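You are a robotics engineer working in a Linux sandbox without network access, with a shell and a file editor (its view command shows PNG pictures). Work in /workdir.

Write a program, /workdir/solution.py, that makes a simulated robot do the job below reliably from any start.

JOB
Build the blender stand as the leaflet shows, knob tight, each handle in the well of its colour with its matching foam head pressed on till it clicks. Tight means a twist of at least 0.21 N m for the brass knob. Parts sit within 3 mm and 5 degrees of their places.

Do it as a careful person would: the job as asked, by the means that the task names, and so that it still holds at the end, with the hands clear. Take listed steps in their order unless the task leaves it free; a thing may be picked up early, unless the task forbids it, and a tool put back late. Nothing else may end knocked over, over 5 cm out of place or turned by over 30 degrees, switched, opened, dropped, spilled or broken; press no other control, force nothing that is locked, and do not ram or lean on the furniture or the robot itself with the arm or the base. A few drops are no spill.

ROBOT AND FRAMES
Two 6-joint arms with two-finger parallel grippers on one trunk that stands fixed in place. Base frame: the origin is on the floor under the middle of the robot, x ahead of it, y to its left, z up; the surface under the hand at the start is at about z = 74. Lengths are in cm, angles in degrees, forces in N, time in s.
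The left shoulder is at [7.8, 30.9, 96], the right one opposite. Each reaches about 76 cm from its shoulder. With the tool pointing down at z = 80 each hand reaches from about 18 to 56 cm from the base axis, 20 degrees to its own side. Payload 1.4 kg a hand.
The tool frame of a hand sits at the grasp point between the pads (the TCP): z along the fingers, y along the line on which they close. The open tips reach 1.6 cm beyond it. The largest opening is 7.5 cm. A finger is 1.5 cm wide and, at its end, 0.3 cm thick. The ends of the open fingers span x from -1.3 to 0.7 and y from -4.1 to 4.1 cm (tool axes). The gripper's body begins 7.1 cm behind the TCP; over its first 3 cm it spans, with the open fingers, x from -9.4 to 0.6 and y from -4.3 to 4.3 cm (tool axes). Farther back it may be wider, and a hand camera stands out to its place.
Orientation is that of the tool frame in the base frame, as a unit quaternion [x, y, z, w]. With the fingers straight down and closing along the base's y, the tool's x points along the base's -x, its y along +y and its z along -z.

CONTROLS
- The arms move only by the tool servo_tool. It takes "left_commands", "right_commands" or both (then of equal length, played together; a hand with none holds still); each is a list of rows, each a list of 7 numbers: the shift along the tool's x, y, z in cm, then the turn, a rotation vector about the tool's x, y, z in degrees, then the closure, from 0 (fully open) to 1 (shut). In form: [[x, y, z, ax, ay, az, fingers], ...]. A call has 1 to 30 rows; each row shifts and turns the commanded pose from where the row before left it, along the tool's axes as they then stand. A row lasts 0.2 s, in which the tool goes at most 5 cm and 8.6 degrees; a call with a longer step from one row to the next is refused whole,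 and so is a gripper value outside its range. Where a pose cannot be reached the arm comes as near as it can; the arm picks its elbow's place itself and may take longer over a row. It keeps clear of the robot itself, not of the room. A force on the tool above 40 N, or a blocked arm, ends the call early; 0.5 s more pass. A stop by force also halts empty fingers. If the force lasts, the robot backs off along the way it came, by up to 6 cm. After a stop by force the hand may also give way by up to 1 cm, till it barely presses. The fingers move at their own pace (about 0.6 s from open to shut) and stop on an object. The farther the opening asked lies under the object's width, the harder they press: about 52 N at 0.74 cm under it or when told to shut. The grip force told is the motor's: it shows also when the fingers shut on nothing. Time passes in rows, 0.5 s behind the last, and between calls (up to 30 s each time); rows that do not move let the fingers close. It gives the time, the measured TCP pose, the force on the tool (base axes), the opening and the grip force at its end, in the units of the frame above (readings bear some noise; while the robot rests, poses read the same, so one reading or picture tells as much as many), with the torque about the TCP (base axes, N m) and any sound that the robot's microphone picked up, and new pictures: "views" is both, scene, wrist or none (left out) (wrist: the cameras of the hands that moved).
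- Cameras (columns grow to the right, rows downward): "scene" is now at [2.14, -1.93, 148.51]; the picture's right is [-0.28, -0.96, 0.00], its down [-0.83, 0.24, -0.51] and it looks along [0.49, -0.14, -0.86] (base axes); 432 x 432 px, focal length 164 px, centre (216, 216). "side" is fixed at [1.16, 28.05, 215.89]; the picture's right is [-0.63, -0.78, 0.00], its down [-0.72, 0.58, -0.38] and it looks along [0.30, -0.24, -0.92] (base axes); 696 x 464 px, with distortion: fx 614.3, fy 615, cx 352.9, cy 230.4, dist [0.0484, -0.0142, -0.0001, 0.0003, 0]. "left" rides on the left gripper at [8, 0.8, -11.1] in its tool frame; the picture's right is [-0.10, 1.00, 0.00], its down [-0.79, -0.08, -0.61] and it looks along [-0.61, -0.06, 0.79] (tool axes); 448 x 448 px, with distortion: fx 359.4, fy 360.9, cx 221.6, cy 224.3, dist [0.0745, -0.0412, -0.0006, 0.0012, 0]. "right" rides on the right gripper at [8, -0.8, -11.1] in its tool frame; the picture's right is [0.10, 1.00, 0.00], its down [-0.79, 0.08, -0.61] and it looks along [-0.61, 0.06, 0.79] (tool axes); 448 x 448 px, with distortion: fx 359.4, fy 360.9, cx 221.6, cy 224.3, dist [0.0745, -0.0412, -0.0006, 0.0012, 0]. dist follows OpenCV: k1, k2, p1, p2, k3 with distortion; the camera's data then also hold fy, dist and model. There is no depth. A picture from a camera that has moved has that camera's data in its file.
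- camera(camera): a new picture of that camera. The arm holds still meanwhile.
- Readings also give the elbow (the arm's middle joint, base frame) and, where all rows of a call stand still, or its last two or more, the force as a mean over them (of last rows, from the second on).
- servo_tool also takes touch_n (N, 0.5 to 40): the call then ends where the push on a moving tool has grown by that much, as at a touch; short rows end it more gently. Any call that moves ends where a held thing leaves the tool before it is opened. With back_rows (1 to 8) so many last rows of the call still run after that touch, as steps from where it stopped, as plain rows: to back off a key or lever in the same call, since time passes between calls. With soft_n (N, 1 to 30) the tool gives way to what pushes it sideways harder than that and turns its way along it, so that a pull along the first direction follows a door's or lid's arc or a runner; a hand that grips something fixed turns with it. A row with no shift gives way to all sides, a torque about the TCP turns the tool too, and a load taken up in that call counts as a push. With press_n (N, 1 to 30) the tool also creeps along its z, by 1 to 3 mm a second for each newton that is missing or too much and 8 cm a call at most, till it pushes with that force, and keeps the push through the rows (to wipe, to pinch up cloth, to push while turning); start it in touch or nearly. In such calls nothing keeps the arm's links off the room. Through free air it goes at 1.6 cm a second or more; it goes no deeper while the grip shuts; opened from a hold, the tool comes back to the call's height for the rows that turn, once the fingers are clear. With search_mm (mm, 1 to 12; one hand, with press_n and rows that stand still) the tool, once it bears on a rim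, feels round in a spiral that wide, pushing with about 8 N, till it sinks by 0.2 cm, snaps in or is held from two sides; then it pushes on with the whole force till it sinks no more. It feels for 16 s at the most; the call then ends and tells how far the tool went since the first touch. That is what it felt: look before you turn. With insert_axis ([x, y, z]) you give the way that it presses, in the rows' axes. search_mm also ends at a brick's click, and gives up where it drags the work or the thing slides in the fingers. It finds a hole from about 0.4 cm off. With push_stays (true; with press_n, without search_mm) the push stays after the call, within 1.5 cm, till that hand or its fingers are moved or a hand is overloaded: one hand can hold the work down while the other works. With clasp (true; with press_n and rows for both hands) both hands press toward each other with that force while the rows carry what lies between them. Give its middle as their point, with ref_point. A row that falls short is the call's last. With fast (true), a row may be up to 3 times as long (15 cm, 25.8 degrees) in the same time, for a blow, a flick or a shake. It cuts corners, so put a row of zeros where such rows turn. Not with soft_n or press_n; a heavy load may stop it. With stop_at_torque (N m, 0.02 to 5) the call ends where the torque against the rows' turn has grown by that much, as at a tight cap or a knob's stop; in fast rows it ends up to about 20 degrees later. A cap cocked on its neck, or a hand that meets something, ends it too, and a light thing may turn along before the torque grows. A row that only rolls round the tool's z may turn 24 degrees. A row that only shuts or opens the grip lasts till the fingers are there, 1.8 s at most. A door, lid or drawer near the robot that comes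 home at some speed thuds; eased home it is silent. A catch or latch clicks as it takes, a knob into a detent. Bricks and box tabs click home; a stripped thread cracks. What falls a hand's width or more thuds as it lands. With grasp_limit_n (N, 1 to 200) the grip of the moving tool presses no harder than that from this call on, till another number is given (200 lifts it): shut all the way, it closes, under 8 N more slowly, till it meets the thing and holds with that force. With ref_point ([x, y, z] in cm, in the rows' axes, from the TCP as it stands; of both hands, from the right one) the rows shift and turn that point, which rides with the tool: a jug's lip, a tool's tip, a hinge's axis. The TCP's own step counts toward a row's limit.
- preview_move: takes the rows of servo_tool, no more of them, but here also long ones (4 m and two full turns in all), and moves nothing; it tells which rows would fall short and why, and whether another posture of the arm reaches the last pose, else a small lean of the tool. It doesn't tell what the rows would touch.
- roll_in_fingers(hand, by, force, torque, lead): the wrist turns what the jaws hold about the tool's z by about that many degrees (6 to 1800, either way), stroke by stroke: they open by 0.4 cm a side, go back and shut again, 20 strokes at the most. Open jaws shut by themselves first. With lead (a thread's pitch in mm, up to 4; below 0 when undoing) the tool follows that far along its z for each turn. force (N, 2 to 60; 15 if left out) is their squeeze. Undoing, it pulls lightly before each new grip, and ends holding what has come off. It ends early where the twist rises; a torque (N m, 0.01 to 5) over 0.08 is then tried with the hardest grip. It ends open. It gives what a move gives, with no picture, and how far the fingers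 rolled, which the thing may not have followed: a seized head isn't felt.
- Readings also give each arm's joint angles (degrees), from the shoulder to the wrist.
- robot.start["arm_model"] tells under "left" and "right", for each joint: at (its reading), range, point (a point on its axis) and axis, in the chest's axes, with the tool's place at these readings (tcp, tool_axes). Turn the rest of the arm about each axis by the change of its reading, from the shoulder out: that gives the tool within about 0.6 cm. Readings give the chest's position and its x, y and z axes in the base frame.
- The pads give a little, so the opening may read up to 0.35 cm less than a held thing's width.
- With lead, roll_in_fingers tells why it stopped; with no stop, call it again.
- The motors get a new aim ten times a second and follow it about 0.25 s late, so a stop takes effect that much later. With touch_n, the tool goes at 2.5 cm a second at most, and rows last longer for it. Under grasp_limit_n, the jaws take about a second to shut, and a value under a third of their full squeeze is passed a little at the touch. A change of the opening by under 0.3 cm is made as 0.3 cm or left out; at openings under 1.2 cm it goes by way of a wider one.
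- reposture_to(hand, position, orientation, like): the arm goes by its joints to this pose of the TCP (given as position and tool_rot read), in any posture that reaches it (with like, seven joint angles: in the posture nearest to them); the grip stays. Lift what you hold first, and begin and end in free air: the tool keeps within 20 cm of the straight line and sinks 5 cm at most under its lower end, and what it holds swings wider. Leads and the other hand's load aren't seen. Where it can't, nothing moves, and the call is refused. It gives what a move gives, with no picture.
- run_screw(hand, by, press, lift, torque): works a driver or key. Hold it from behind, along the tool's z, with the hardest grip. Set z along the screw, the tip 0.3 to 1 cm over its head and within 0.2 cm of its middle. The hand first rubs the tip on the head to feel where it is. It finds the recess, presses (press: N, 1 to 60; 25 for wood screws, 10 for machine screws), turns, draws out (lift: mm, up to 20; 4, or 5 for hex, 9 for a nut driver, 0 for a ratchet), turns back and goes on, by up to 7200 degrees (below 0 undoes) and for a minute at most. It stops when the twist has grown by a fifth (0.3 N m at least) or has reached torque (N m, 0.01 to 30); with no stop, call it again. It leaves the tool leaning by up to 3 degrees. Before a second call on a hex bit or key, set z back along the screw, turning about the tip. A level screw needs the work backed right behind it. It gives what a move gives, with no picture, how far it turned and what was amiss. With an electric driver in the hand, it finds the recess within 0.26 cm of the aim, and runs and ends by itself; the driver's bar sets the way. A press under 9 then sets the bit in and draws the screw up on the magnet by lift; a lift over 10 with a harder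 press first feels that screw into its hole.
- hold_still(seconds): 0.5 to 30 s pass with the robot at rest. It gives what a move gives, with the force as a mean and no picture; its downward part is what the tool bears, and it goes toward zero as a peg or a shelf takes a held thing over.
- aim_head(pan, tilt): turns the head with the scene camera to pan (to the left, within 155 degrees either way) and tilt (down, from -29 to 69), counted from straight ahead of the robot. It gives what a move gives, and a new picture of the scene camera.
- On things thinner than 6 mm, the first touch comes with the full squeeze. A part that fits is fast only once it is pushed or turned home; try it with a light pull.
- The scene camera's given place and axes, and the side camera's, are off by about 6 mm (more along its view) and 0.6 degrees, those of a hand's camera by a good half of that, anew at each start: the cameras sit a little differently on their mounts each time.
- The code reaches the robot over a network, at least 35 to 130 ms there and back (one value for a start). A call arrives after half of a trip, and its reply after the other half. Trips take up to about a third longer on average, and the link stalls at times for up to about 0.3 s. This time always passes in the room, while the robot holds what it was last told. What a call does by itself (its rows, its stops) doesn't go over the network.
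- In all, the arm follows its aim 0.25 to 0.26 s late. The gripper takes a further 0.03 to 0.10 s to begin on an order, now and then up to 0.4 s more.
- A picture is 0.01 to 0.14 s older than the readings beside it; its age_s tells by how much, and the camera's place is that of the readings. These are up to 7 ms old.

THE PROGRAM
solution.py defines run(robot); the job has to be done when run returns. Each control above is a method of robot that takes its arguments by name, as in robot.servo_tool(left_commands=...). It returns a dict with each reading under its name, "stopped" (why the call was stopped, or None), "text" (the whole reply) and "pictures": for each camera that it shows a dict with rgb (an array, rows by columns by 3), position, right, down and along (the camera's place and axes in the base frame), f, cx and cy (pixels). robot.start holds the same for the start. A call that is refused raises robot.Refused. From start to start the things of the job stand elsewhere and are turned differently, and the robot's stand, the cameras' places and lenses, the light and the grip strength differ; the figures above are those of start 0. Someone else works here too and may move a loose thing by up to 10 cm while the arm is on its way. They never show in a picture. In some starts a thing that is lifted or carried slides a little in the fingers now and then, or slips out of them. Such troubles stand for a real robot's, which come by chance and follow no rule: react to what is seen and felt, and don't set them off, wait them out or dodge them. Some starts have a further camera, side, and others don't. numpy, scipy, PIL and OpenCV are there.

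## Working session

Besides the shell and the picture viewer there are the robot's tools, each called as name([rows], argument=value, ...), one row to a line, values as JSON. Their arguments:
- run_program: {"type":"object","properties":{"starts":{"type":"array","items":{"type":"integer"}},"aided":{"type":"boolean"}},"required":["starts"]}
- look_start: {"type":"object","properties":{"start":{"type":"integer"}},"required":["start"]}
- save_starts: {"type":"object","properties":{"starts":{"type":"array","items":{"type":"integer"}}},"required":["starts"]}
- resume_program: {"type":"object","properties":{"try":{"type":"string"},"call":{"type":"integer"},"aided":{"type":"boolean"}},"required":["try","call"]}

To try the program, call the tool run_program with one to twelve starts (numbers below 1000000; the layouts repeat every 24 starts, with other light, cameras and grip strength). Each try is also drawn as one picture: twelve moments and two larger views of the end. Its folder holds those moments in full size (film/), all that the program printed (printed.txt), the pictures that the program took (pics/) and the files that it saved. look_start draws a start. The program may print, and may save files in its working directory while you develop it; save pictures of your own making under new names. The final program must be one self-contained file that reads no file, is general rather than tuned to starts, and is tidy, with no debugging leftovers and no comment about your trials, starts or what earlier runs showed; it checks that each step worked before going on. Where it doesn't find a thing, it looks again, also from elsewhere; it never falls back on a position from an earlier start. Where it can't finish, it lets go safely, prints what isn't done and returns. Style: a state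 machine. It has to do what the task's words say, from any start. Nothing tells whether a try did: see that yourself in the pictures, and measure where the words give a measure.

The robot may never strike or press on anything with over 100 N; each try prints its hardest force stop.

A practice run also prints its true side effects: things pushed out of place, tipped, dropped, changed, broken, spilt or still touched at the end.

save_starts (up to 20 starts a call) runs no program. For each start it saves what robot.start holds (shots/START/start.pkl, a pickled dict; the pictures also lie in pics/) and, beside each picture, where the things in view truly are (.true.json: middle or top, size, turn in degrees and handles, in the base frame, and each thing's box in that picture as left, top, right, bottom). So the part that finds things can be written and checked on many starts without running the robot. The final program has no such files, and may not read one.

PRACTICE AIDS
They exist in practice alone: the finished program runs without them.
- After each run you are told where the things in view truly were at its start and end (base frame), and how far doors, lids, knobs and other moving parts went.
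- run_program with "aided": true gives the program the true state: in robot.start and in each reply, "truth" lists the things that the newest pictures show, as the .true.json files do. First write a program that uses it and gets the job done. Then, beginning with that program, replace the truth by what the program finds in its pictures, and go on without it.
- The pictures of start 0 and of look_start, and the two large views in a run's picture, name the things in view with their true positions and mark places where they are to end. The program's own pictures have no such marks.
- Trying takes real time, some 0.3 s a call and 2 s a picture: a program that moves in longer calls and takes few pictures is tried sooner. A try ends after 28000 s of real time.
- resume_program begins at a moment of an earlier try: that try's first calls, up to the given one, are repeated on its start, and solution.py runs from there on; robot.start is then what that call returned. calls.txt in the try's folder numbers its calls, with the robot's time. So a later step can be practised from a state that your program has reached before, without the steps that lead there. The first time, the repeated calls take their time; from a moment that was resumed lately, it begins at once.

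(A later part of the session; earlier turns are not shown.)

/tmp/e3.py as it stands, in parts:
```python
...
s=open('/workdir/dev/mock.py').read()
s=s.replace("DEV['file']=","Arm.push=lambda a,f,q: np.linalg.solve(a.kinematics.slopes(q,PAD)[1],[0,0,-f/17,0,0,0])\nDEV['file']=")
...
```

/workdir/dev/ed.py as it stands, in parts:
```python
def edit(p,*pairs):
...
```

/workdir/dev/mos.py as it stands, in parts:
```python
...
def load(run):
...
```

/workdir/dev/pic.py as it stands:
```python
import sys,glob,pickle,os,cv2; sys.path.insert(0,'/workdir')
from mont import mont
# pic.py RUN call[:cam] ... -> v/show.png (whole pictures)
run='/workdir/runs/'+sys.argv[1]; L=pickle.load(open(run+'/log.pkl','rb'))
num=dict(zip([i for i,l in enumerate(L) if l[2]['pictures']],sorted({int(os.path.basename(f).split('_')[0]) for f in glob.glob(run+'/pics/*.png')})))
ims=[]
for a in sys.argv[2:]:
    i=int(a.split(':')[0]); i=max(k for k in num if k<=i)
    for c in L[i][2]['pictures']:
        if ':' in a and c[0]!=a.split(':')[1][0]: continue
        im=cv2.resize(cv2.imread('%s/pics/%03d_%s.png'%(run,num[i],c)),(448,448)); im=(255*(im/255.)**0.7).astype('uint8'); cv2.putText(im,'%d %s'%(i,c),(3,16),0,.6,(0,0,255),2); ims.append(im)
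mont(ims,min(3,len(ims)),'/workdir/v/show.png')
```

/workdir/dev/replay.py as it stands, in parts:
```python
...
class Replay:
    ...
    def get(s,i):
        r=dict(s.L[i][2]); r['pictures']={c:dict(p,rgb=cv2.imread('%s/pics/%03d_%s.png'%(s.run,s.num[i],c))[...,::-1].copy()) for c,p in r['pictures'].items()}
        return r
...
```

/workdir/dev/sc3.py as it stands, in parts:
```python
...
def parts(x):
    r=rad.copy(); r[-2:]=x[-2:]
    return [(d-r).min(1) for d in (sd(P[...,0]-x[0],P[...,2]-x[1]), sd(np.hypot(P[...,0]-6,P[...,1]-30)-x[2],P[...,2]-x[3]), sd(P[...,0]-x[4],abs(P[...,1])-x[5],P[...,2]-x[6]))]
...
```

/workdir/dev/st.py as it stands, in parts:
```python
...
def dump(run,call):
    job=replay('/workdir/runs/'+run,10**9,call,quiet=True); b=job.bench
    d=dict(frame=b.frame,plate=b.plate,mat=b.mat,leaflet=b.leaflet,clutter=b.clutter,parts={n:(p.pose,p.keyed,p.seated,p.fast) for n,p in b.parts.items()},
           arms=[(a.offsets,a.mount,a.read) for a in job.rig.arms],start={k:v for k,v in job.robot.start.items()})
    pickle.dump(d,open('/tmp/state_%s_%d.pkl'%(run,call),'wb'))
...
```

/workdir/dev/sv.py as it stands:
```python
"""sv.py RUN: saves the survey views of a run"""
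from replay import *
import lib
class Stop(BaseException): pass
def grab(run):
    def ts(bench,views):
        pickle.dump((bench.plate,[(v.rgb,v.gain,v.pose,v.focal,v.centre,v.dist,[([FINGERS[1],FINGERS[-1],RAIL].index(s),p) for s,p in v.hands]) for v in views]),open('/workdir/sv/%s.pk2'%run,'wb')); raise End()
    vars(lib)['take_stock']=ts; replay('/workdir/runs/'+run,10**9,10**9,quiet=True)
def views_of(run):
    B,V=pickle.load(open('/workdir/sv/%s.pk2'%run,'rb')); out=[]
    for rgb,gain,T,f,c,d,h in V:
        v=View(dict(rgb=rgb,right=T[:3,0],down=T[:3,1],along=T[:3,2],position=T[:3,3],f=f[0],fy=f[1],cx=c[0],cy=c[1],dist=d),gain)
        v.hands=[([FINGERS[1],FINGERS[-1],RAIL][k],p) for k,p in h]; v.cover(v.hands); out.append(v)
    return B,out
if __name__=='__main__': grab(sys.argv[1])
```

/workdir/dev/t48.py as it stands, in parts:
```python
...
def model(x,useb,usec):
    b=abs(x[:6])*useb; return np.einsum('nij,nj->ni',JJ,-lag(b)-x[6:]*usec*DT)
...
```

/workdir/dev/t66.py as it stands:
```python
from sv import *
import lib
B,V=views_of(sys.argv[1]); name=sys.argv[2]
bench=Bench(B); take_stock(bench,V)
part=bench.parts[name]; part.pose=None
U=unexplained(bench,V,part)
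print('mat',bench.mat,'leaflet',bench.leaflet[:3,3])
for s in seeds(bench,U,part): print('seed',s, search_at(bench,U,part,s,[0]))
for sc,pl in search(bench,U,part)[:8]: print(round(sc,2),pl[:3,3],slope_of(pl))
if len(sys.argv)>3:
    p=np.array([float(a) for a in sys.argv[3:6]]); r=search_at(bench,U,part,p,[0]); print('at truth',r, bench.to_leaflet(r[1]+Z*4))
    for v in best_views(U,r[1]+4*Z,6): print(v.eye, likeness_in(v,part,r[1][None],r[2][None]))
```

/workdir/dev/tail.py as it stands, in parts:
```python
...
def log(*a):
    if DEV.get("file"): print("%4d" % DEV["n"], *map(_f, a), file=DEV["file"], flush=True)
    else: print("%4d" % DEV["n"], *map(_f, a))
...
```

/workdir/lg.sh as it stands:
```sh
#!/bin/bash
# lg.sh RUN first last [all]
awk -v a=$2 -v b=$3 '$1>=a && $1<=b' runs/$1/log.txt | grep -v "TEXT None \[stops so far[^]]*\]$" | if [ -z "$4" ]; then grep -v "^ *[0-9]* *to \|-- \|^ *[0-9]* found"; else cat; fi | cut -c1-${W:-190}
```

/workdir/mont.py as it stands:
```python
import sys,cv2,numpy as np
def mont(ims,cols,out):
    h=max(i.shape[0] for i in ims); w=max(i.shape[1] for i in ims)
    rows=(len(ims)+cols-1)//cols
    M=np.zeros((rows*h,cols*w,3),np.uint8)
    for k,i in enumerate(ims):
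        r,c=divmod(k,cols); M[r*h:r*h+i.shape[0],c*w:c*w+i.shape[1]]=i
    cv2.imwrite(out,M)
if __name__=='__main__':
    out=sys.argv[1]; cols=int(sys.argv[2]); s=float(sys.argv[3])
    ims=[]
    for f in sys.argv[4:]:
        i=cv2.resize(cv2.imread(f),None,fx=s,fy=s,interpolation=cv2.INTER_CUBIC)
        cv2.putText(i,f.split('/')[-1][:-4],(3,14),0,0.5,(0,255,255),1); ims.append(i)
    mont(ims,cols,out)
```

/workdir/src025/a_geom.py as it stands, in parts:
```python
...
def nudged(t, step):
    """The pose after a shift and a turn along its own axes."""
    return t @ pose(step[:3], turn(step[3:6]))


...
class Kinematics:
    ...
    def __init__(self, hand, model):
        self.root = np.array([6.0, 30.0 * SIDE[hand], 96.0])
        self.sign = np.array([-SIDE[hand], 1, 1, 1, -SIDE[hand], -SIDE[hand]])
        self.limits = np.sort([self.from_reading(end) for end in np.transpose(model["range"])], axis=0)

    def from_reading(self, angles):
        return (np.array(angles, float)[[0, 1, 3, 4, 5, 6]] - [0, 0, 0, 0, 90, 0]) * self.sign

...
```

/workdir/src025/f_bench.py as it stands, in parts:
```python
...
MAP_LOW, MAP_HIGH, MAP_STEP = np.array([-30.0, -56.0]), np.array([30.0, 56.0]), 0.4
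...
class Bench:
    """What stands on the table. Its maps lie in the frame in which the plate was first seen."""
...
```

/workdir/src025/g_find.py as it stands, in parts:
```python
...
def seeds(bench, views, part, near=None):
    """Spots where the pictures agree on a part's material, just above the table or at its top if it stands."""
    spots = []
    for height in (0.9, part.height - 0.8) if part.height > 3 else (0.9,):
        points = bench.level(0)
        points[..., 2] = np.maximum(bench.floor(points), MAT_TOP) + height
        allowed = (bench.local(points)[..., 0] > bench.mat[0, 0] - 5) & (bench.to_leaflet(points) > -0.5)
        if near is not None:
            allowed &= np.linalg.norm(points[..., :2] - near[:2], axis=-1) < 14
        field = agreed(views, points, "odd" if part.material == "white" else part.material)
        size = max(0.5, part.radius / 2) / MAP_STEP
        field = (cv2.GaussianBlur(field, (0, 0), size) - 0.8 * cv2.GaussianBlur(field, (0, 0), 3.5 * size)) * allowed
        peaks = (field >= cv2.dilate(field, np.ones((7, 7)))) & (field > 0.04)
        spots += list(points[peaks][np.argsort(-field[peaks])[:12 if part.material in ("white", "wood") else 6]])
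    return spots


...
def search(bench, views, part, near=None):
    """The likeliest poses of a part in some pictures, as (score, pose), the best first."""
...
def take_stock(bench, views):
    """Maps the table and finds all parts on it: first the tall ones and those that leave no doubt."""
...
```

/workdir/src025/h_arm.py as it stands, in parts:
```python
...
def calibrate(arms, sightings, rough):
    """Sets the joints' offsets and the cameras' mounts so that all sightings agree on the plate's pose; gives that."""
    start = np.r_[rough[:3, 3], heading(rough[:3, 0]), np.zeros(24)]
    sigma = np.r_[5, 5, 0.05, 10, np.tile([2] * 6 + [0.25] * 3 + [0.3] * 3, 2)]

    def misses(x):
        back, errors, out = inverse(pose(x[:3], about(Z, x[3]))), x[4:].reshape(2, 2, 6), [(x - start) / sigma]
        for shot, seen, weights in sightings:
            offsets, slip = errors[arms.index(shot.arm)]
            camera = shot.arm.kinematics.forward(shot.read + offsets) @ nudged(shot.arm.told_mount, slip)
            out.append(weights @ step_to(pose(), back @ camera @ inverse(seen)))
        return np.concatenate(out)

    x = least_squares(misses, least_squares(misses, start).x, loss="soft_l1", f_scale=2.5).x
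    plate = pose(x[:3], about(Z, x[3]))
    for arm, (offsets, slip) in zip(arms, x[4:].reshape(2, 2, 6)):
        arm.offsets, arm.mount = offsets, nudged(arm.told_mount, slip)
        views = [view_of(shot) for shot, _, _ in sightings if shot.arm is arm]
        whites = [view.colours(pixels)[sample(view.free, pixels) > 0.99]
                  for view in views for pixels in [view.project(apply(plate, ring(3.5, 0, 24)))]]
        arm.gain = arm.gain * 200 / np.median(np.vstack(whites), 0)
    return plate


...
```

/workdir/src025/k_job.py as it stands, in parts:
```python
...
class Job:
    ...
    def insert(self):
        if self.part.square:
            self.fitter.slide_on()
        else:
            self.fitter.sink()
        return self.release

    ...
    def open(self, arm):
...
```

```bash
cd /workdir; grep -h "found sleeve\|found teal handle\|inspect sleeve\|found purple handle" runs/023_start86/log.txt runs/021_start62/log.txt | cut -c1-150; W=600 ./lg.sh 029_start110 489 520 all | grep -v "^ *[0-9]* *to \|bore\|sight:" | head -40; cd dev; python3 - <<'E'
import pickle
L=pickle.load(open('/workdir/runs/029_start110/log.pkl','rb'))
for i in range(489,499):
    n,k,r=L[i]; print(i,n,{a:(len(b) if isinstance(b,list) and a.endswith('commands') else b) for a,b in k.items()}); print('   ',r['text'][:700].replace('\n',' | '))
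E
```

```text
  54 found sleeve 0.81 [67.29 1.47 75.01] 91.80
  54 found teal handle 0.72 [66.62 8.89 78.07] 0.00
  54 found purple handle 0.56 [49.11 26.69 78.92] 0.00
 206 inspect sleeve [65.47 1.38 74.91] slope 89.94 yaw -77.07 share 0.83 67 like 0.89 [89.30 89.32 19.48 89.95 89.94 19.82] [1.62 1.62 0.71 1.62 1.62 
 237 inspect sleeve [65.03 1.35 75.12] slope 89.36 yaw -75.34 share 0.86 69 like 0.85 [88.58 88.24 19.35 60.62 89.36 19.03] [1.56 1.57 0.69 1.16 1.62 
 269 inspect sleeve [33.44 -13.05 74.90] slope 0.05 yaw -28.78 share 0.99 83 like 0.98 [0.05 0.05 0.05] [1.97 1.97 1.97]
  54 found sleeve 0.77 [67.03 1.87 75.18] 89.88
  54 found teal handle 0.68 [66.06 9.20 78.26] 0.00
  54 found purple handle 0.53 [48.92 26.75 78.89] 0.00
 163 inspect sleeve [69.09 2.39 75.02] slope 89.62 yaw -81.58 share 0.90 69 like 0.87 [89.62 89.77 19.83] [1.77 1.77 0.72]
 194 inspect sleeve [65.40 1.58 75.00] slope 89.86 yaw -77.93 share 0.93 64 like 0.82 [89.86 89.59 20.60 89.56 89.64] [1.75 1.74 0.85 1.74 1.74]
 220 inspect sleeve [33.18 25.73 75.58] slope 89.38 yaw -0.84 share 0.41 37 like 0.29 [9.96 14.14 17.75 54.96 89.38] [0.32 0.47 0.46 0.63 0.70]
 230 inspect sleeve [30.09 27.55 75.87] slope 89.57 yaw 73.63 share 0.99 108 like 0.90 [89.58 89.57 11.57] [1.89 1.89 0.74]
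 259 inspect sleeve [33.42 -12.65 75.98] slope 89.52 yaw -4.98 share 0.99 98 like 0.93 [87.04 89.52 10.42] [1.77 1.92 0.66]
 289 inspect sleeve [39.10 -2.99 74.85] slope 0.02 yaw -8.07 share 0.91 78 like 0.88 [0.02 0.02 0.02] [1.79 1.79 1.79]
 489 held [0.22 0.05 -0.18 -0.78 -2.91 -0.00] share 0.82 32 gap 2.01
 489 -- carry sleeve
 489 put False [38.62 -3.61 74.90] slope 5.00 angles [-61.59 68.78 53.26 69.01 -29.94 70.88] tilt 31.73
 491 PRINT Trouble: the left arm fell short.
 491 -- recover sleeve
 493 PRINT Trouble: the left arm fell short.
 493 -- recover sleeve
 495 PRINT Trouble: the left arm fell short.
 495 -- recover sleeve
 497 PRINT Trouble: the left arm fell short.
 497 -- finish sleeve
489 servo_tool {'views': 'wrist', 'left_commands': 1}
    t: 858.5 | left_position: [65.27, 4.61, 80.37] | left_tool_rot: [0.212, 0.89, -0.113, 0.387] | left_wrist_force: [6.9, -2.4, -3.0] | left_mean force: [7.25, -2.7, -3.12] | left_ft_torque: [0.11, -0.06, 0.0] | left_finger_gap: 2.01 | left_gripper_force: 55.8 | left_joint angles: [21.9, 64.3, 0.0, 57.0, 11.4, 84.2, -2.4] | left_elbow: [29.9, 20.42, 107.49] | right_position: [25.97, -44.37, 103.34] | right_tool_rot: [0.236, 0.968, -0.039, 0.074] | right_wrist_force: [0.1, 0.0, 0.2] | right_mean force: [0.09, 0.04, 0.11] | right_ft_torque: [0.02, -0.01, -0.03] | right_finger_gap: 4.11 | right_gripper_force: 0.0 | right_joint angles: [-33.7, -3.7, 0.0, 95.1, 79.1, 91.4, -6.3] | right_elbow: [6.19, -30.2, 122.3] | left joints allow a 
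490 servo_tool {'left_commands': 30}
    t: 866.5 | left_position: [34.95, 2.72, 97.07] | left_tool_rot: [0.827, 0.523, 0.205, -0.034] | left_wrist_force: [3.9, -7.6, 1.8] | left_ft_torque: [-0.11, 0.04, 0.05] | left_finger_gap: 2.01 | left_gripper_force: 56.2 | left_joint angles: [57.9, 35.3, 0.0, 67.4, 81.6, 113.6, -56.6] | left_elbow: [15.2, 15.42, 117.5] | right_position: [25.97, -44.37, 103.34] | right_tool_rot: [0.236, 0.968, -0.039, 0.074] | right_wrist_force: [0.1, 0.4, -0.2] | right_ft_torque: [0.02, -0.01, -0.04] | right_finger_gap: 4.11 | right_gripper_force: 0.0 | right_joint angles: [-33.7, -3.7, 0.0, 95.1, 79.1, 91.4, -6.3] | right_elbow: [6.19, -30.2, 122.3] | left joints allow a turn about the tool's z of: [60.0, -180.0] | chest position: [-0.01, 0.02
491 servo_tool {'left_commands': 17}
    t: 867.9 | left_position: [32.2, 3.96, 99.0] | left_tool_rot: [0.875, 0.411, 0.235, -0.098] | left_wrist_force: [2.3, -7.7, 1.2] | left_ft_torque: [-0.1, 0.03, 0.05] | left_finger_gap: 2.01 | left_gripper_force: 55.5 | left_joint angles: [62.5, 31.3, 0.0, 72.4, 87.3, 117.5, -64.5] | left_elbow: [13.31, 16.09, 118.6] | left hand out of reach, approached as far as the arm can: row 4 (row 4: joint 4 at its end (1 is at the shoulder); short by 0.6 cm and 2.0 degrees) | right_position: [25.97, -44.37, 103.34] | right_tool_rot: [0.236, 0.968, -0.039, 0.074] | right_wrist_force: [0.2, 0.8, 0.4] | right_ft_torque: [-0.03, 0.02, 0.01] | right_finger_gap: 4.11 | right_gripper_force: 0.2 | right_joint angles: [-33.7, -3.7, 0.0, 95.1,
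492 reposture_to {'hand': 'left', 'position': [32.19958721549625, 3.9604375329570374, 98.99958022377483], 'like': [62.5, 31.3, 0.0, 72.4, 87.3, 117.5, -64.5], 'orientation': [0.8753852545433115, 0.41103189456318345, 0.2350390741458186, -0.09751959497771709]}
    t: 868.7 | left_position: [32.18, 4.04, 98.98] | left_tool_rot: [0.876, 0.409, 0.236, -0.1] | left_wrist_force: [2.6, -2.9, 0.0] | left_ft_torque: [0.01, 0.0, -0.01] | left_finger_gap: 2.01 | left_gripper_force: 56.3 | left_joint angles: [62.5, 31.3, 0.0, 72.6, 87.3, 117.7, -64.6] | left_elbow: [13.31, 16.09, 118.6] | right_position: [25.97, -44.37, 103.34] | right_tool_rot: [0.236, 0.968, -0.039, 0.074] | right_wrist_force: [-0.8, -0.1, 0.2] | right_ft_torque: [-0.01, -0.02, 0.02] | right_finger_gap: 4.11 | right_gripper_force: 0.0 | right_joint angles: [-33.7, -3.7, 0.0, 95.1, 79.1, 91.4, -6.3] | right_elbow: [6.19, -30.2, 122.3] | chest position: [-0.01, 0.02, 96.0] | chest axes: [[1.0, 0.0, 0.0], [0.0, 1.0, 0.0], [0.0, 0.0
493 servo_tool {'left_commands': 3}
    t: 869.4 | left_position: [32.34, 3.96, 99.13] | left_tool_rot: [0.875, 0.412, 0.236, -0.096] | left_wrist_force: [-0.9, 1.3, -2.6] | left_ft_torque: [-0.02, -0.09, -0.04] | left_finger_gap: 2.01 | left_gripper_force: 55.7 | left_joint angles: [62.4, 31.3, 0.0, 72.1, 87.4, 117.7, -64.6] | left_elbow: [13.31, 16.09, 118.6] | left hand out of reach, approached as far as the arm can: row 1 (row 1: joint 4 at its end (1 is at the shoulder); short by 0.5 cm and 1.0 degrees) | right_position: [25.97, -44.37, 103.34] | right_tool_rot: [0.236, 0.968, -0.039, 0.074] | right_wrist_force: [-0.3, 0.1, 0.0] | right_ft_torque: [-0.01, 0.02, -0.01] | right_finger_gap: 4.11 | right_gripper_force: 0.1 | right_joint angles: [-33.7, -3.7, 0.
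494 reposture_to {'hand': 'left', 'position': [32.33935746167606, 3.95983524724491, 99.13058890671186], 'like': [62.4, 31.3, 0.0, 72.1, 87.4, 117.7, -64.6], 'orientation': [0.8748997127811151, 0.4116851421151767, 0.23629195749196452, -0.09608302223465306]}
    t: 870.2 | left_position: [32.34, 3.96, 99.12] | left_tool_rot: [0.875, 0.412, 0.236, -0.096] | left_wrist_force: [-0.2, 0.4, -0.7] | left_ft_torque: [-0.01, 0.0, 0.01] | left_finger_gap: 2.01 | left_gripper_force: 56.8 | left_joint angles: [62.4, 31.3, 0.0, 72.1, 87.4, 117.7, -64.6] | left_elbow: [13.3, 16.12, 118.5] | right_position: [25.97, -44.37, 103.34] | right_tool_rot: [0.236, 0.968, -0.039, 0.074] | right_wrist_force: [0.7, -0.1, 0.5] | right_ft_torque: [0.03, 0.02, -0.03] | right_finger_gap: 4.11 | right_gripper_force: 0.1 | right_joint angles: [-33.7, -3.7, 0.0, 95.1, 79.1, 91.4, -6.3] | right_elbow: [6.19, -30.2, 122.3] | chest position: [-0.01, 0.02, 96.0] | chest axes: [[1.0, 0.0, 0.0], [0.0, 1.0, 0.0], [0.0, 0.0
495 servo_tool {'left_commands': 3}
    t: 871.0 | left_position: [32.37, 3.99, 99.15] | left_tool_rot: [0.875, 0.412, 0.236, -0.096] | left_wrist_force: [0.2, -0.7, -1.9] | left_ft_torque: [-0.02, -0.02, 0.02] | left_finger_gap: 2.01 | left_gripper_force: 55.8 | left_joint angles: [62.3, 31.3, 0.0, 72.1, 87.4, 117.7, -64.6] | left_elbow: [13.3, 16.11, 118.6] | left hand out of reach, approached as far as the arm can: row 1 (row 1: joint 4 at its end (1 is at the shoulder); short by 0.5 cm and 1.0 degrees) | right_position: [25.97, -44.37, 103.34] | right_tool_rot: [0.236, 0.968, -0.039, 0.074] | right_wrist_force: [-0.7, 0.4, 0.1] | right_ft_torque: [-0.01, 0.01, 0.0] | right_finger_gap: 4.11 | right_gripper_force: 0.1 | right_joint angles: [-33.7, -3.7, 0.0, 9
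496 reposture_to {'hand': 'left', 'position': [32.3695807291686, 3.9898763934595136, 99.15009240899342], 'like': [62.3, 31.3, 0.0, 72.1, 87.4, 117.7, -64.6], 'orientation': [0.8747477928156648, 0.4120081420695958, 0.23628872464405004, -0.09608968955393112]}
    t: 871.8 | left_position: [32.37, 3.98, 99.13] | left_tool_rot: [0.875, 0.412, 0.236, -0.096] | left_wrist_force: [0.6, -0.3, -0.8] | left_ft_torque: [-0.02, -0.02, 0.0] | left_finger_gap: 2.01 | left_gripper_force: 56.1 | left_joint angles: [62.3, 31.3, 0.0, 72.0, 87.4, 117.7, -64.6] | left_elbow: [13.28, 16.1, 118.49] | right_position: [25.97, -44.37, 103.34] | right_tool_rot: [0.236, 0.968, -0.039, 0.074] | right_wrist_force: [-0.4, 0.0, 0.3] | right_ft_torque: [-0.01, 0.04, -0.01] | right_finger_gap: 4.11 | right_gripper_force: 0.1 | right_joint angles: [-33.7, -3.7, 0.0, 95.1, 79.1, 91.4, -6.3] | right_elbow: [6.19, -30.2, 122.3] | chest position: [-0.01, 0.02, 96.0] | chest axes: [[1.0, 0.0, 0.0], [0.0, 1.0, 0.0], [0.0, 
497 servo_tool {'left_commands': 3}
    t: 872.6 | left_position: [32.38, 4.0, 99.16] | left_tool_rot: [0.874, 0.413, 0.236, -0.096] | left_wrist_force: [-0.3, -1.8, -0.9] | left_ft_torque: [-0.04, -0.02, 0.0] | left_finger_gap: 2.01 | left_gripper_force: 56.2 | left_joint angles: [62.3, 31.3, 0.0, 72.0, 87.4, 117.7, -64.6] | left_elbow: [13.31, 16.1, 118.6] | left hand out of reach, approached as far as the arm can: row 1 (row 1: joint 4 at its end (1 is at the shoulder); short by 0.4 cm and 0.0 degrees) | right_position: [25.97, -44.37, 103.34] | right_tool_rot: [0.236, 0.968, -0.039, 0.074] | right_wrist_force: [0.1, 0.5, 0.3] | right_ft_torque: [0.03, -0.01, -0.05] | right_finger_gap: 4.11 | right_gripper_force: 0.1 | right_joint angles: [-33.7, -3.7, 0.0, 9
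498 reposture_to {'hand': 'left', 'position': [32.38057920909301, 3.99917202035906, 99.16048107602936], 'like': [62.3, 31.3, 0.0, 72.0, 87.4, 117.7, -64.6], 'orientation': [0.874470043997271, 0.41267063630423106, 0.23619736286694903, -0.09599944717742308]}
    t: 873.4 | left_position: [32.38, 3.98, 99.14] | left_tool_rot: [0.875, 0.412, 0.236, -0.096] | left_wrist_force: [-1.0, -0.2, 0.9] | left_ft_torque: [0.04, -0.03, -0.02] | left_finger_gap: 2.01 | left_gripper_force: 55.8 | left_joint angles: [62.3, 31.3, 0.0, 72.0, 87.4, 117.7, -64.6] | left_elbow: [13.31, 16.1, 118.6] | right_position: [25.97, -44.37, 103.34] | right_tool_rot: [0.236, 0.968, -0.039, 0.074] | right_wrist_force: [0.8, -0.3, -0.9] | right_ft_torque: [0.02, 0.02, -0.01] | right_finger_gap: 4.11 | right_gripper_force: 0.1 | right_joint angles: [-33.7, -3.7, 0.0, 95.1, 79.1, 91.4, -6.4] | right_elbow: [6.19, -30.2, 122.3] | chest position: [-0.01, 0.02, 96.0] | chest axes: [[1.0, 0.0, 0.0], [0.0, 1.0, 0.0], [0.0, 
```

```bash
cd /workdir/dev; python3 - <<'E'
import pickle,glob,re,collections
L=pickle.load(open('/workdir/runs/029_start110/log.pkl','rb'))
print(L[0][2]['arm_model']['left']['range'],L[0][2]['arm_model']['right']['range'])
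import numpy as np
for f in sorted(glob.glob('/workdir/runs/0[12]*/log.pkl')):
    if int(f.split('/')[3][:3])<16: continue
    try: L=pickle.load(open(f,'rb'))
    except Exception as e: continue
    for i,(n,k,r) in enumerate(L):
        m=re.search(r'(left|right) hand out of reach[^\n]*',r['text'])
        if m: print(f.split('/')[3],i,m[0][50:170],r[m[1]+'_joint angles'])
E
```

```text
[[-148.0, 173.0], [-88.0, 118.0], [0.0, 0.0], [2.0, 175.0], [-88.0, 88.0], [2.0, 178.0], [-118.0, 118.0]] [[-148.0, 173.0], [-88.0, 118.0], [0.0, 0.0], [2.0, 175.0], [-88.0, 88.0], [2.0, 178.0], [-118.0, 118.0]]
016_start0 952 rm can: row 21 (row 21: the arm would meet the other arm; short by 1.0 cm and 1.0 degrees) [59.4, 29.9, 0.0, 87.7, 35.9, 137.1, 51.0]
016_start0 953 arm can: row 1 (row 1: the arm would meet the other arm; short by 0.4 cm and 0.0 degrees) [23.0, 50.3, 0.0, 52.7, 66.6, 83.0, -30.2]
016_start13 964 arm can: row 1 (row 1: the arm would meet the other arm; short by 0.4 cm and 0.0 degrees) [18.1, 37.8, 0.0, 78.8, 45.6, 87.1, -20.4]
016_start13 965 arm can: row 1 (row 1: the arm would meet the other arm; short by 0.5 cm and 3.0 degrees) [18.1, 37.8, 0.0, 78.9, 45.6, 87.1, -20.4]
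016_start13 970 rm can: row 23 (row 23: the arm would meet the other arm; short by 0.4 cm and 0.0 degrees) [68.4, 38.2, 0.0, 72.0, 48.8, 142.8, 60.0]
017_start36 771 rm can: row 4 (row 4: joint 4 at its end (1 is at the shoulder); short by 0.3 cm and 3.0 degrees) [33.9, 31.6, 0.0, 151.4, -83.0, 96.7, 0.0]
017_start6 1072 arm can: row 1 (row 1: joint 4 at its end (1 is at the shoulder); short by 0.4 cm and 0.0 degrees) [1.4, 61.0, 0.0, 36.3, 86.2, 100.0, -58.5]
029_start110 491 rm can: row 4 (row 4: joint 4 at its end (1 is at the shoulder); short by 0.6 cm and 2.0 degrees) [62.5, 31.3, 0.0, 72.4, 87.3, 117.5, -64.5]
029_start110 493 rm can: row 1 (row 1: joint 4 at its end (1 is at the shoulder); short by 0.5 cm and 1.0 degrees) [62.4, 31.3, 0.0, 72.1, 87.4, 117.7, -64.6]
029_start110 495 rm can: row 1 (row 1: joint 4 at its end (1 is at the shoulder); short by 0.5 cm and 1.0 degrees) [62.3, 31.3, 0.0, 72.1, 87.4, 117.7, -64.6]
029_start110 497 rm can: row 1 (row 1: joint 4 at its end (1 is at the shoulder); short by 0.4 cm and 0.0 degrees) [62.3, 31.3, 0.0, 72.0, 87.4, 117.7, -64.6]
```

```bash
cd /workdir/dev; python3 pic.py 029_start110 214 240 243 271 274 394; cat inj_b.py; grep -n "pick \|inspect sleeve" ../runs/023_start86/log.txt | sed -n 1,12p | cut -c1-160
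```

```text
SKIP = tuple(f"{c} {k}" for c in ("blue", "purple", "pink", "orange", "yellow", "green") for k in ("handle", "head"))
_carry, _done = Job.carry, set()
def _drop(self):
    log("INJECTED drop of", self.part.name, (self.arm.tool @ self.arm.load.pose)[:3, 3])
    self.rig.grip(self.arm, self.part.width + 1.2); self.rig.grip(self.arm, 0)
def carry(self):
    first = self.part.kind not in _done and self.part.kind in KINDS
    if first and WHERE == "mat":
        _done.add(self.part.kind); self.rig.straight(self.arm, shifted(self.arm.tool, 3 * Z)); _drop(self)
        return self.heft
    state = _carry(self)
    if first and state == self.align:
        _done.add(self.part.kind)
        aside = 4.5 if self.part.step < 4 else 1.5
        self.rig.straight(self.arm, shifted(self.arm.tool, -aside * self.arm.outward(self.arm.tool[:3, 3]))); _drop(self)
    return state
Job.carry = carry
def review(self): return self.finish
Job.review = review
32:  59 pick left cost 2.51 angles [-17.33 23.01 133.15 -10.42 -7.49 -10.76] tilt 34.98
89: 113 pick right cost 0.24 angles [5.26 48.09 86.70 16.61 -9.37 -16.58] tilt 29.98
141: 164 pick right cost 0.28 angles [28.20 46.74 75.63 29.26 -11.44 -19.83] tilt 30.42
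163: 185 pick right cost 0.01 angles [30.87 45.51 78.14 26.31 2.59 4.89] tilt 30.14
181: 206 inspect sleeve [65.47 1.38 74.91] slope 89.94 yaw -77.07 share 0.83 67 like 0.89 [89.30 89.32 19.48 89.95 89.94 19.82] [1.62 1.62 0.71 1.62 1.62 0.77]
187: 210 pick left cost 12.29 angles [-23.99 61.04 61.50 11.26 -21.80 -19.60] tilt 50.01
208: 237 inspect sleeve [65.03 1.35 75.12] slope 89.36 yaw -75.34 share 0.86 69 like 0.85 [88.58 88.24 19.35 60.62 89.36 19.03] [1.56 1.57 0.69 1.16 1.62 0.63]
211: 237 pick left cost 23.38 angles [-23.43 75.32 44.20 15.03 5.47 1.15] tilt 45.72
236: 269 inspect sleeve [33.44 -13.05 74.90] slope 0.05 yaw -28.78 share 0.99 83 like 0.98 [0.05 0.05 0.05] [1.97 1.97 1.97]
239: 269 pick left cost 0.08 angles [-57.28 42.56 97.19 5.29 0.89 1.21] tilt 34.96
286: 318 pick left cost 7.49 angles [-19.06 60.98 60.04 44.24 2.82 10.58] tilt 15.00
312: 348 pick right cost 0.00 angles [32.11 17.55 143.36 -10.89 1.05 1.82] tilt 30.00
```

View /workdir/v/show.png

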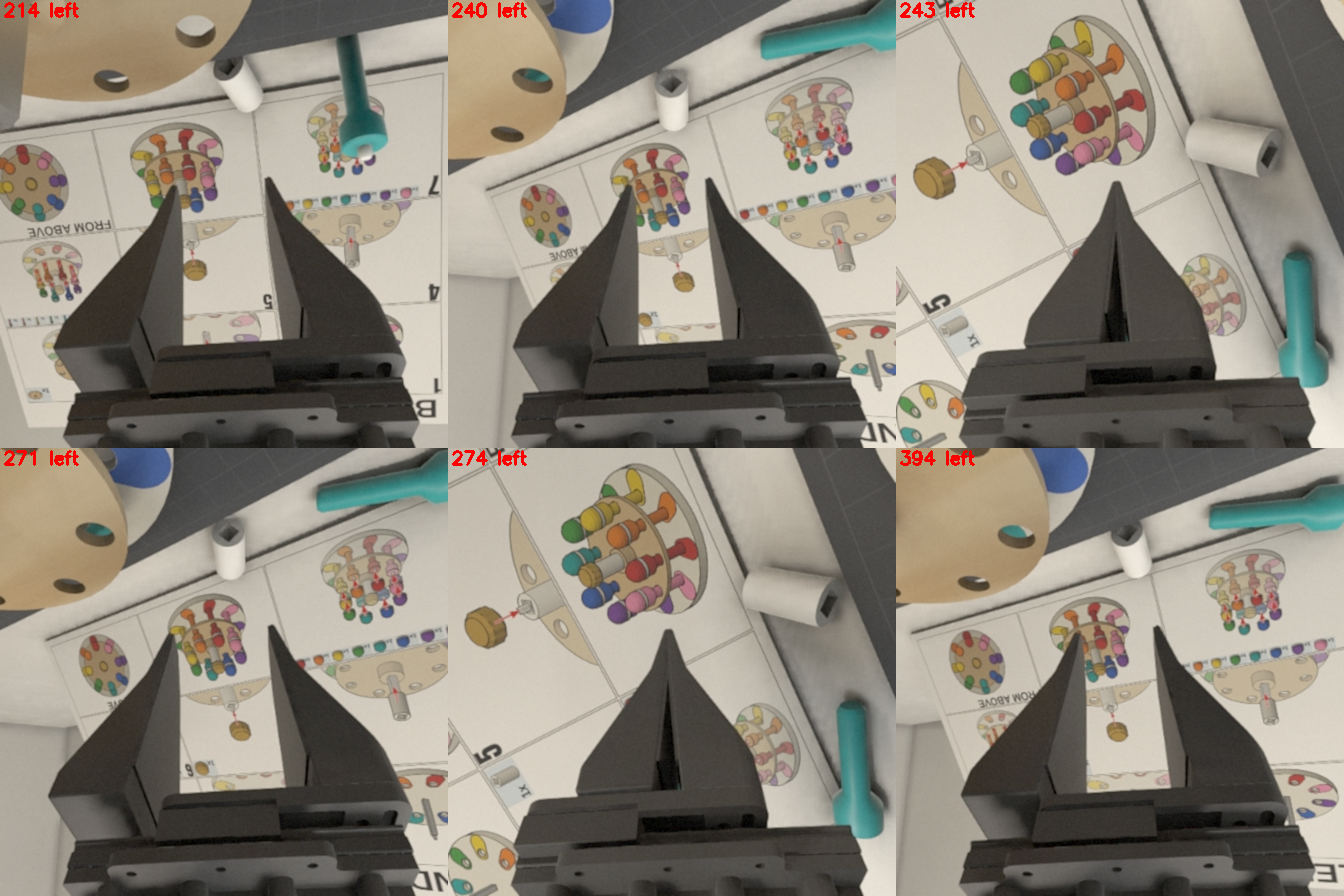

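```bash
cd /workdir/dev; python3 - <<'E'
import sys; sys.path.insert(0,'/workdir/dev')
from ed import edit
edit('a_geom.py','''        self.limits = np.sort([self.from_reading(end) for end in np.transpose(model["range"])], axis=0)
''','''        self.limits = np.sort([self.from_reading(end) for end in np.transpose(model["range"])], axis=0) + [[1.5], [-1.5]]
''')
edit('h_arm.py','''        arm.offsets, arm.mount = offsets, nudged(arm.told_mount, slip)
''','''        arm.kinematics.limits += offsets - arm.offsets
        arm.offsets, arm.mount = offsets, nudged(arm.told_mount, slip)
''')
edit('g_find.py','''        size = max(0.5, part.radius / 2) / MAP_STEP
''','''        size, wide = max(0.5, part.radius / 2) / MAP_STEP, 2 * round((part.radius + 2) / MAP_STEP) + 1
        field = cv2.morphologyEx(field, cv2.MORPH_TOPHAT, cv2.getStructuringElement(cv2.MORPH_ELLIPSE, (wide, wide)))
''','''    """Spots where the pictures agree on a part's material, just above the table or at its top if it stands."""''',
'''    """Small spots where the pictures agree on a part's material, just above the table or at its top if it stands."""''')
E
python3 t66.py 029_start110 "teal handle" | grep -v "^   0 found .* head"; ls ../runs | grep -c "^02[23]"
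```

```text
   0 rack [-15.60 22.40 0.40] 0.27
   0 rack [-6.00 22.40 0.40] 0.25
   0 found disc 0.90 [57.16 -23.41 75.85] 0.00
   0 found blue handle 0.74 [48.44 11.57 79.09] 0.00
   0 found yellow handle 0.87 [36.34 6.27 78.95] 0.00
   0 found knob 0.85 [54.80 12.95 75.92] 0.00
   0 found sleeve 0.87 [67.29 1.42 75.07] 87.27
   0 found teal handle 0.66 [66.42 8.89 78.22] 0.00
   0 found purple handle 0.53 [49.01 26.66 78.88] 0.00
   0 found pink handle 0.71 [53.04 18.99 78.87] 0.00
   0 found red handle 0.63 [54.01 25.22 78.88] 0.00
   0 found orange handle 0.62 [32.15 18.88 78.93] 0.00
   0 found green handle 0.69 [43.00 29.27 79.11] 0.00
   0 found spacer 0.64 [43.03 19.90 76.42] 0.00
mat [[-21.6 -34. ]
 [ 12.8  34. ]] leaflet [69.28 -4.52 74.  ]
seed [55.93 48.59 75.7 ] (np.float64(0.12505931186216007), array([56.33, 48.59, 74.  ]), array([0., 0., 1.]))
seed [66.26  8.75 75.7 ] (np.float64(0.6645394084896383), array([66.58,  8.81, 73.85]), array([0., 0., 1.]))
seed [63.29 37.62 75.7 ] (np.float64(0.3654553135889704), array([62.03, 37.22, 74.15]), array([0., 0., 1.]))
seed [74.58 41.77 75.7 ] (np.float64(0.1967067052842574), array([73.78, 42.17, 74.  ]), array([0., 0., 1.]))
seed [62.81 34.03 75.7 ] (np.float64(0.21806568366343884), array([62.81, 34.83, 74.  ]), array([0., 0., 1.]))
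seed [68.44 35.51 75.7 ] (np.float64(0.3374571240309373), array([66.96, 36.46, 73.9 ]), array([0., 0., 1.]))
seed [51.48 46.28 82.45] (np.float64(0.37165719689816806), array([52.59, 47.63, 73.85]), array([0., 0., 1.]))
seed [52.73 48.66 82.45] (np.float64(0.41486601712956594), array([53.8 , 49.28, 74.15]), array([0., 0., 1.]))
seed [64.23  7.59 82.45] (np.float64(0.6477055181052978), array([66.42,  8.89, 73.99]), array([0., 0., 1.]))
seed [54.62 43.81 82.45] (np.float64(0.007383479285886828), array([55.42, 43.01, 74.  ]), array([0., 0., 1.]))
seed [48.69 47.14 82.45] (np.float64(0.11130819999813424), array([49.49, 47.54, 74.  ]), array([0., 0., 1.]))
seed [53.08 28.24 82.45] (np.float64(0.02872312089710924), array([53.08, 28.24, 74.8 ]), array([0., 0., 1.]))
0.66 [66.42  8.89 73.99] 0.0
0.64 [66.58  8.81 73.85] 0.0
0.36 [53.8  49.28 74.15] 0.0
0.31 [64.3   9.36 74.34] 41.422726326006995
0.26 [52.59 47.63 73.85] 0.0
0.22 [62.81 34.83 74.  ] 0.0
0.16 [69.71 35.39 74.7 ] 78.20671077972062
0.14 [55.79 47.77 76.11] 97.51531989145694
24
```

```bash
cd /workdir/dev; python3 - <<'E'
import sys; sys.path.insert(0,'/workdir/dev')
from ed import edit
edit('g_find.py','''[:12 if part.material in ("white", "wood") else 6])''','''[:12])''')
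E
(for r in $(ls ../runs | grep "^022"); do [ -f ../sv/$r.pk2 ] || SRC=src022 python3 sv.py $r >/dev/null 2>&1; done) &
(for r in $(ls ../runs | grep "^023"); do [ -f ../sv/$r.pk2 ] || SRC=src023 python3 sv.py $r >/dev/null 2>&1; done; for r in 029_start258 029_start272; do SRC=src025 python3 sv.py $r > /dev/null; done) ; wait; ls ../sv/*.pk2 | wc -l
cat > t67.py <<'E'
"""take_stock on saved survey views against the log"""
from sv import *
import lib,re
for run in sys.argv[1:]:
    B,V=views_of(run); logs=[]; vars(lib)['log']=lambda *a: logs.append(a); t0=time.time()
    bench=Bench(B); take_stock(bench,V); new={a[1]:a for a in logs if a[0]=='found'}; out=[]
    for l in open('/workdir/runs/'+run+'/log.txt'):
        m=re.match(r' *\d+ found (.*) (\d\.\d\d) \[(.*)\] (.*)',l)
        if m and (m[1] not in new or np.linalg.norm(np.array(m[3].split(),float)-new[m[1]][3])>1): out.append('\n   DIFF %s -> %s'%(l.strip(),new.get(m[1])))
    pickle.dump({k:v for k,v in vars(bench).items() if k not in('parts','racks')}|{'racks':[p for _,p in bench.racks],'poses':{n:p.pose for n,p in bench.parts.items()}},open('/workdir/sv/%s.bench'%run,'wb'))
    print(run,len(new),'%.0fs'%(time.time()-t0),[(n,round(a[2],2)) for n,a in new.items() if a[2]<0.5],''.join(out),flush=True)
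E
R=$(ls ../sv | grep "^02.*pk2" | sed 's/.pk2//'); A=$(echo "$R" | awk 'NR%2'); B=$(echo "$R" | awk 'NR%2==0'); (OMP_NUM_THREADS=1 python3 t67.py $A > /tmp/a.txt 2>&1 &) ; OMP_NUM_THREADS=1 timeout 400 python3 t67.py $B > /tmp/b.txt 2>&1; sleep 15; cat /tmp/a.txt /tmp/b.txt
```

```text
49
022_start77 20 21s [('orange handle', np.float64(0.32))] 
022_start79 20 18s [] 
022_start81 20 20s [] 
022_start87 20 15s [('orange handle', np.float64(0.49)), ('knob', np.float64(0.37))] 
022_start91 20 14s [] 
022_start93 20 21s [] 
023_start100 20 15s [] 
023_start107 20 14s [] 
023_start114 20 18s [('orange handle', np.float64(0.48))] 
023_start82 20 13s [] 
023_start88 20 14s [] 
023_start97 20 20s [] 
029_start110 20 25s [] 
   DIFF 54 found teal handle 0.36 [53.80 49.28 78.38] 0.00 -> ('found', 'teal handle', np.float64(0.6630057687678592), array([66.42,  8.89, 78.22]), 0.0)
029_start272 20 14s [('orange handle', np.float64(0.5))] 
022_start78 20 12s [] 
022_start80 20 18s [] 
022_start85 20 20s [] 
022_start90 20 20s [] 
   DIFF 54 found sleeve 0.57 [57.84 17.57 76.17] 86.50 -> ('found', 'sleeve', np.float64(0.5599377706137997), array([57.47, 15.62, 76.65]), 0.0)
022_start92 20 17s [] 
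022_start95 20 22s [] 
023_start104 20 14s [('orange handle', np.float64(0.49))] 
023_start109 20 18s [('orange handle', np.float64(0.48))] 
023_start118 20 17s [('orange handle', np.float64(0.45))] 
023_start86 20 28s [] 
023_start96 20 18s [] 
023_start98 20 12s [] 
029_start258 20 18s [] Traceback (most recent call last):
  File "<stdin>", line 3, in <module>
  File "/workdir/dev/ed.py", line 7, in edit
    assert s.count(a)==1,(p,s.count(a),a); s=s.replace(a,b)
           ^^^^^^^^^^^^^
AssertionError: ('/workdir/src/g_find.py', 0, '[:12 if part.material in ("white", "wood") else 6])')
```

```bash
cd /workdir; grep -n "argsort(-field" src/g_find.py; diff -r src src025; grep -h "sleeve" runs/022_start90/log.txt | head -8 | cut -c1-170
```

```text
111:        spots += list(points[peaks][np.argsort(-field[peaks])[:12 if part.material in ("white", "wood") else 6]])
diff -r src/a_geom.py src025/a_geom.py
133c133
<         self.limits = np.sort([self.from_reading(end) for end in np.transpose(model["range"])], axis=0) + [[1.5], [-1.5]]
---
>         self.limits = np.sort([self.from_reading(end) for end in np.transpose(model["range"])], axis=0)
diff -r src/g_find.py src025/g_find.py
98c98
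<     """Small spots where the pictures agree on a part's material, just above the table or at its top if it stands."""
---
>     """Spots where the pictures agree on a part's material, just above the table or at its top if it stands."""
107,108c107
<         size, wide = max(0.5, part.radius / 2) / MAP_STEP, 2 * round((part.radius + 2) / MAP_STEP) + 1
<         field = cv2.morphologyEx(field, cv2.MORPH_TOPHAT, cv2.getStructuringElement(cv2.MORPH_ELLIPSE, (wide, wide)))
---
>         size = max(0.5, part.radius / 2) / MAP_STEP
diff -r src/h_arm.py src025/h_arm.py
275d274
<         arm.kinematics.limits += offsets - arm.offsets
  54 found sleeve 0.57 [57.84 17.57 76.17] 86.50
 314 -- locate sleeve
 319 inspect sleeve [58.70 17.62 75.44] slope 45.80 yaw -8.64 share 0.33 33 like 0.47 [49.91 69.43 7.89 45.80 84.76] [0.53 0.52 0.73 0.80 0.73]
 329 inspect sleeve [57.14 15.51 74.75] slope 0.03 yaw 14.43 share 0.96 79 like 0.82 [0.03 0.03 0.03] [1.79 1.79 1.79]
 329 -- plan sleeve
 329 -- approach sleeve
 332 -- descend sleeve
 336 -- grasp sleeve
```

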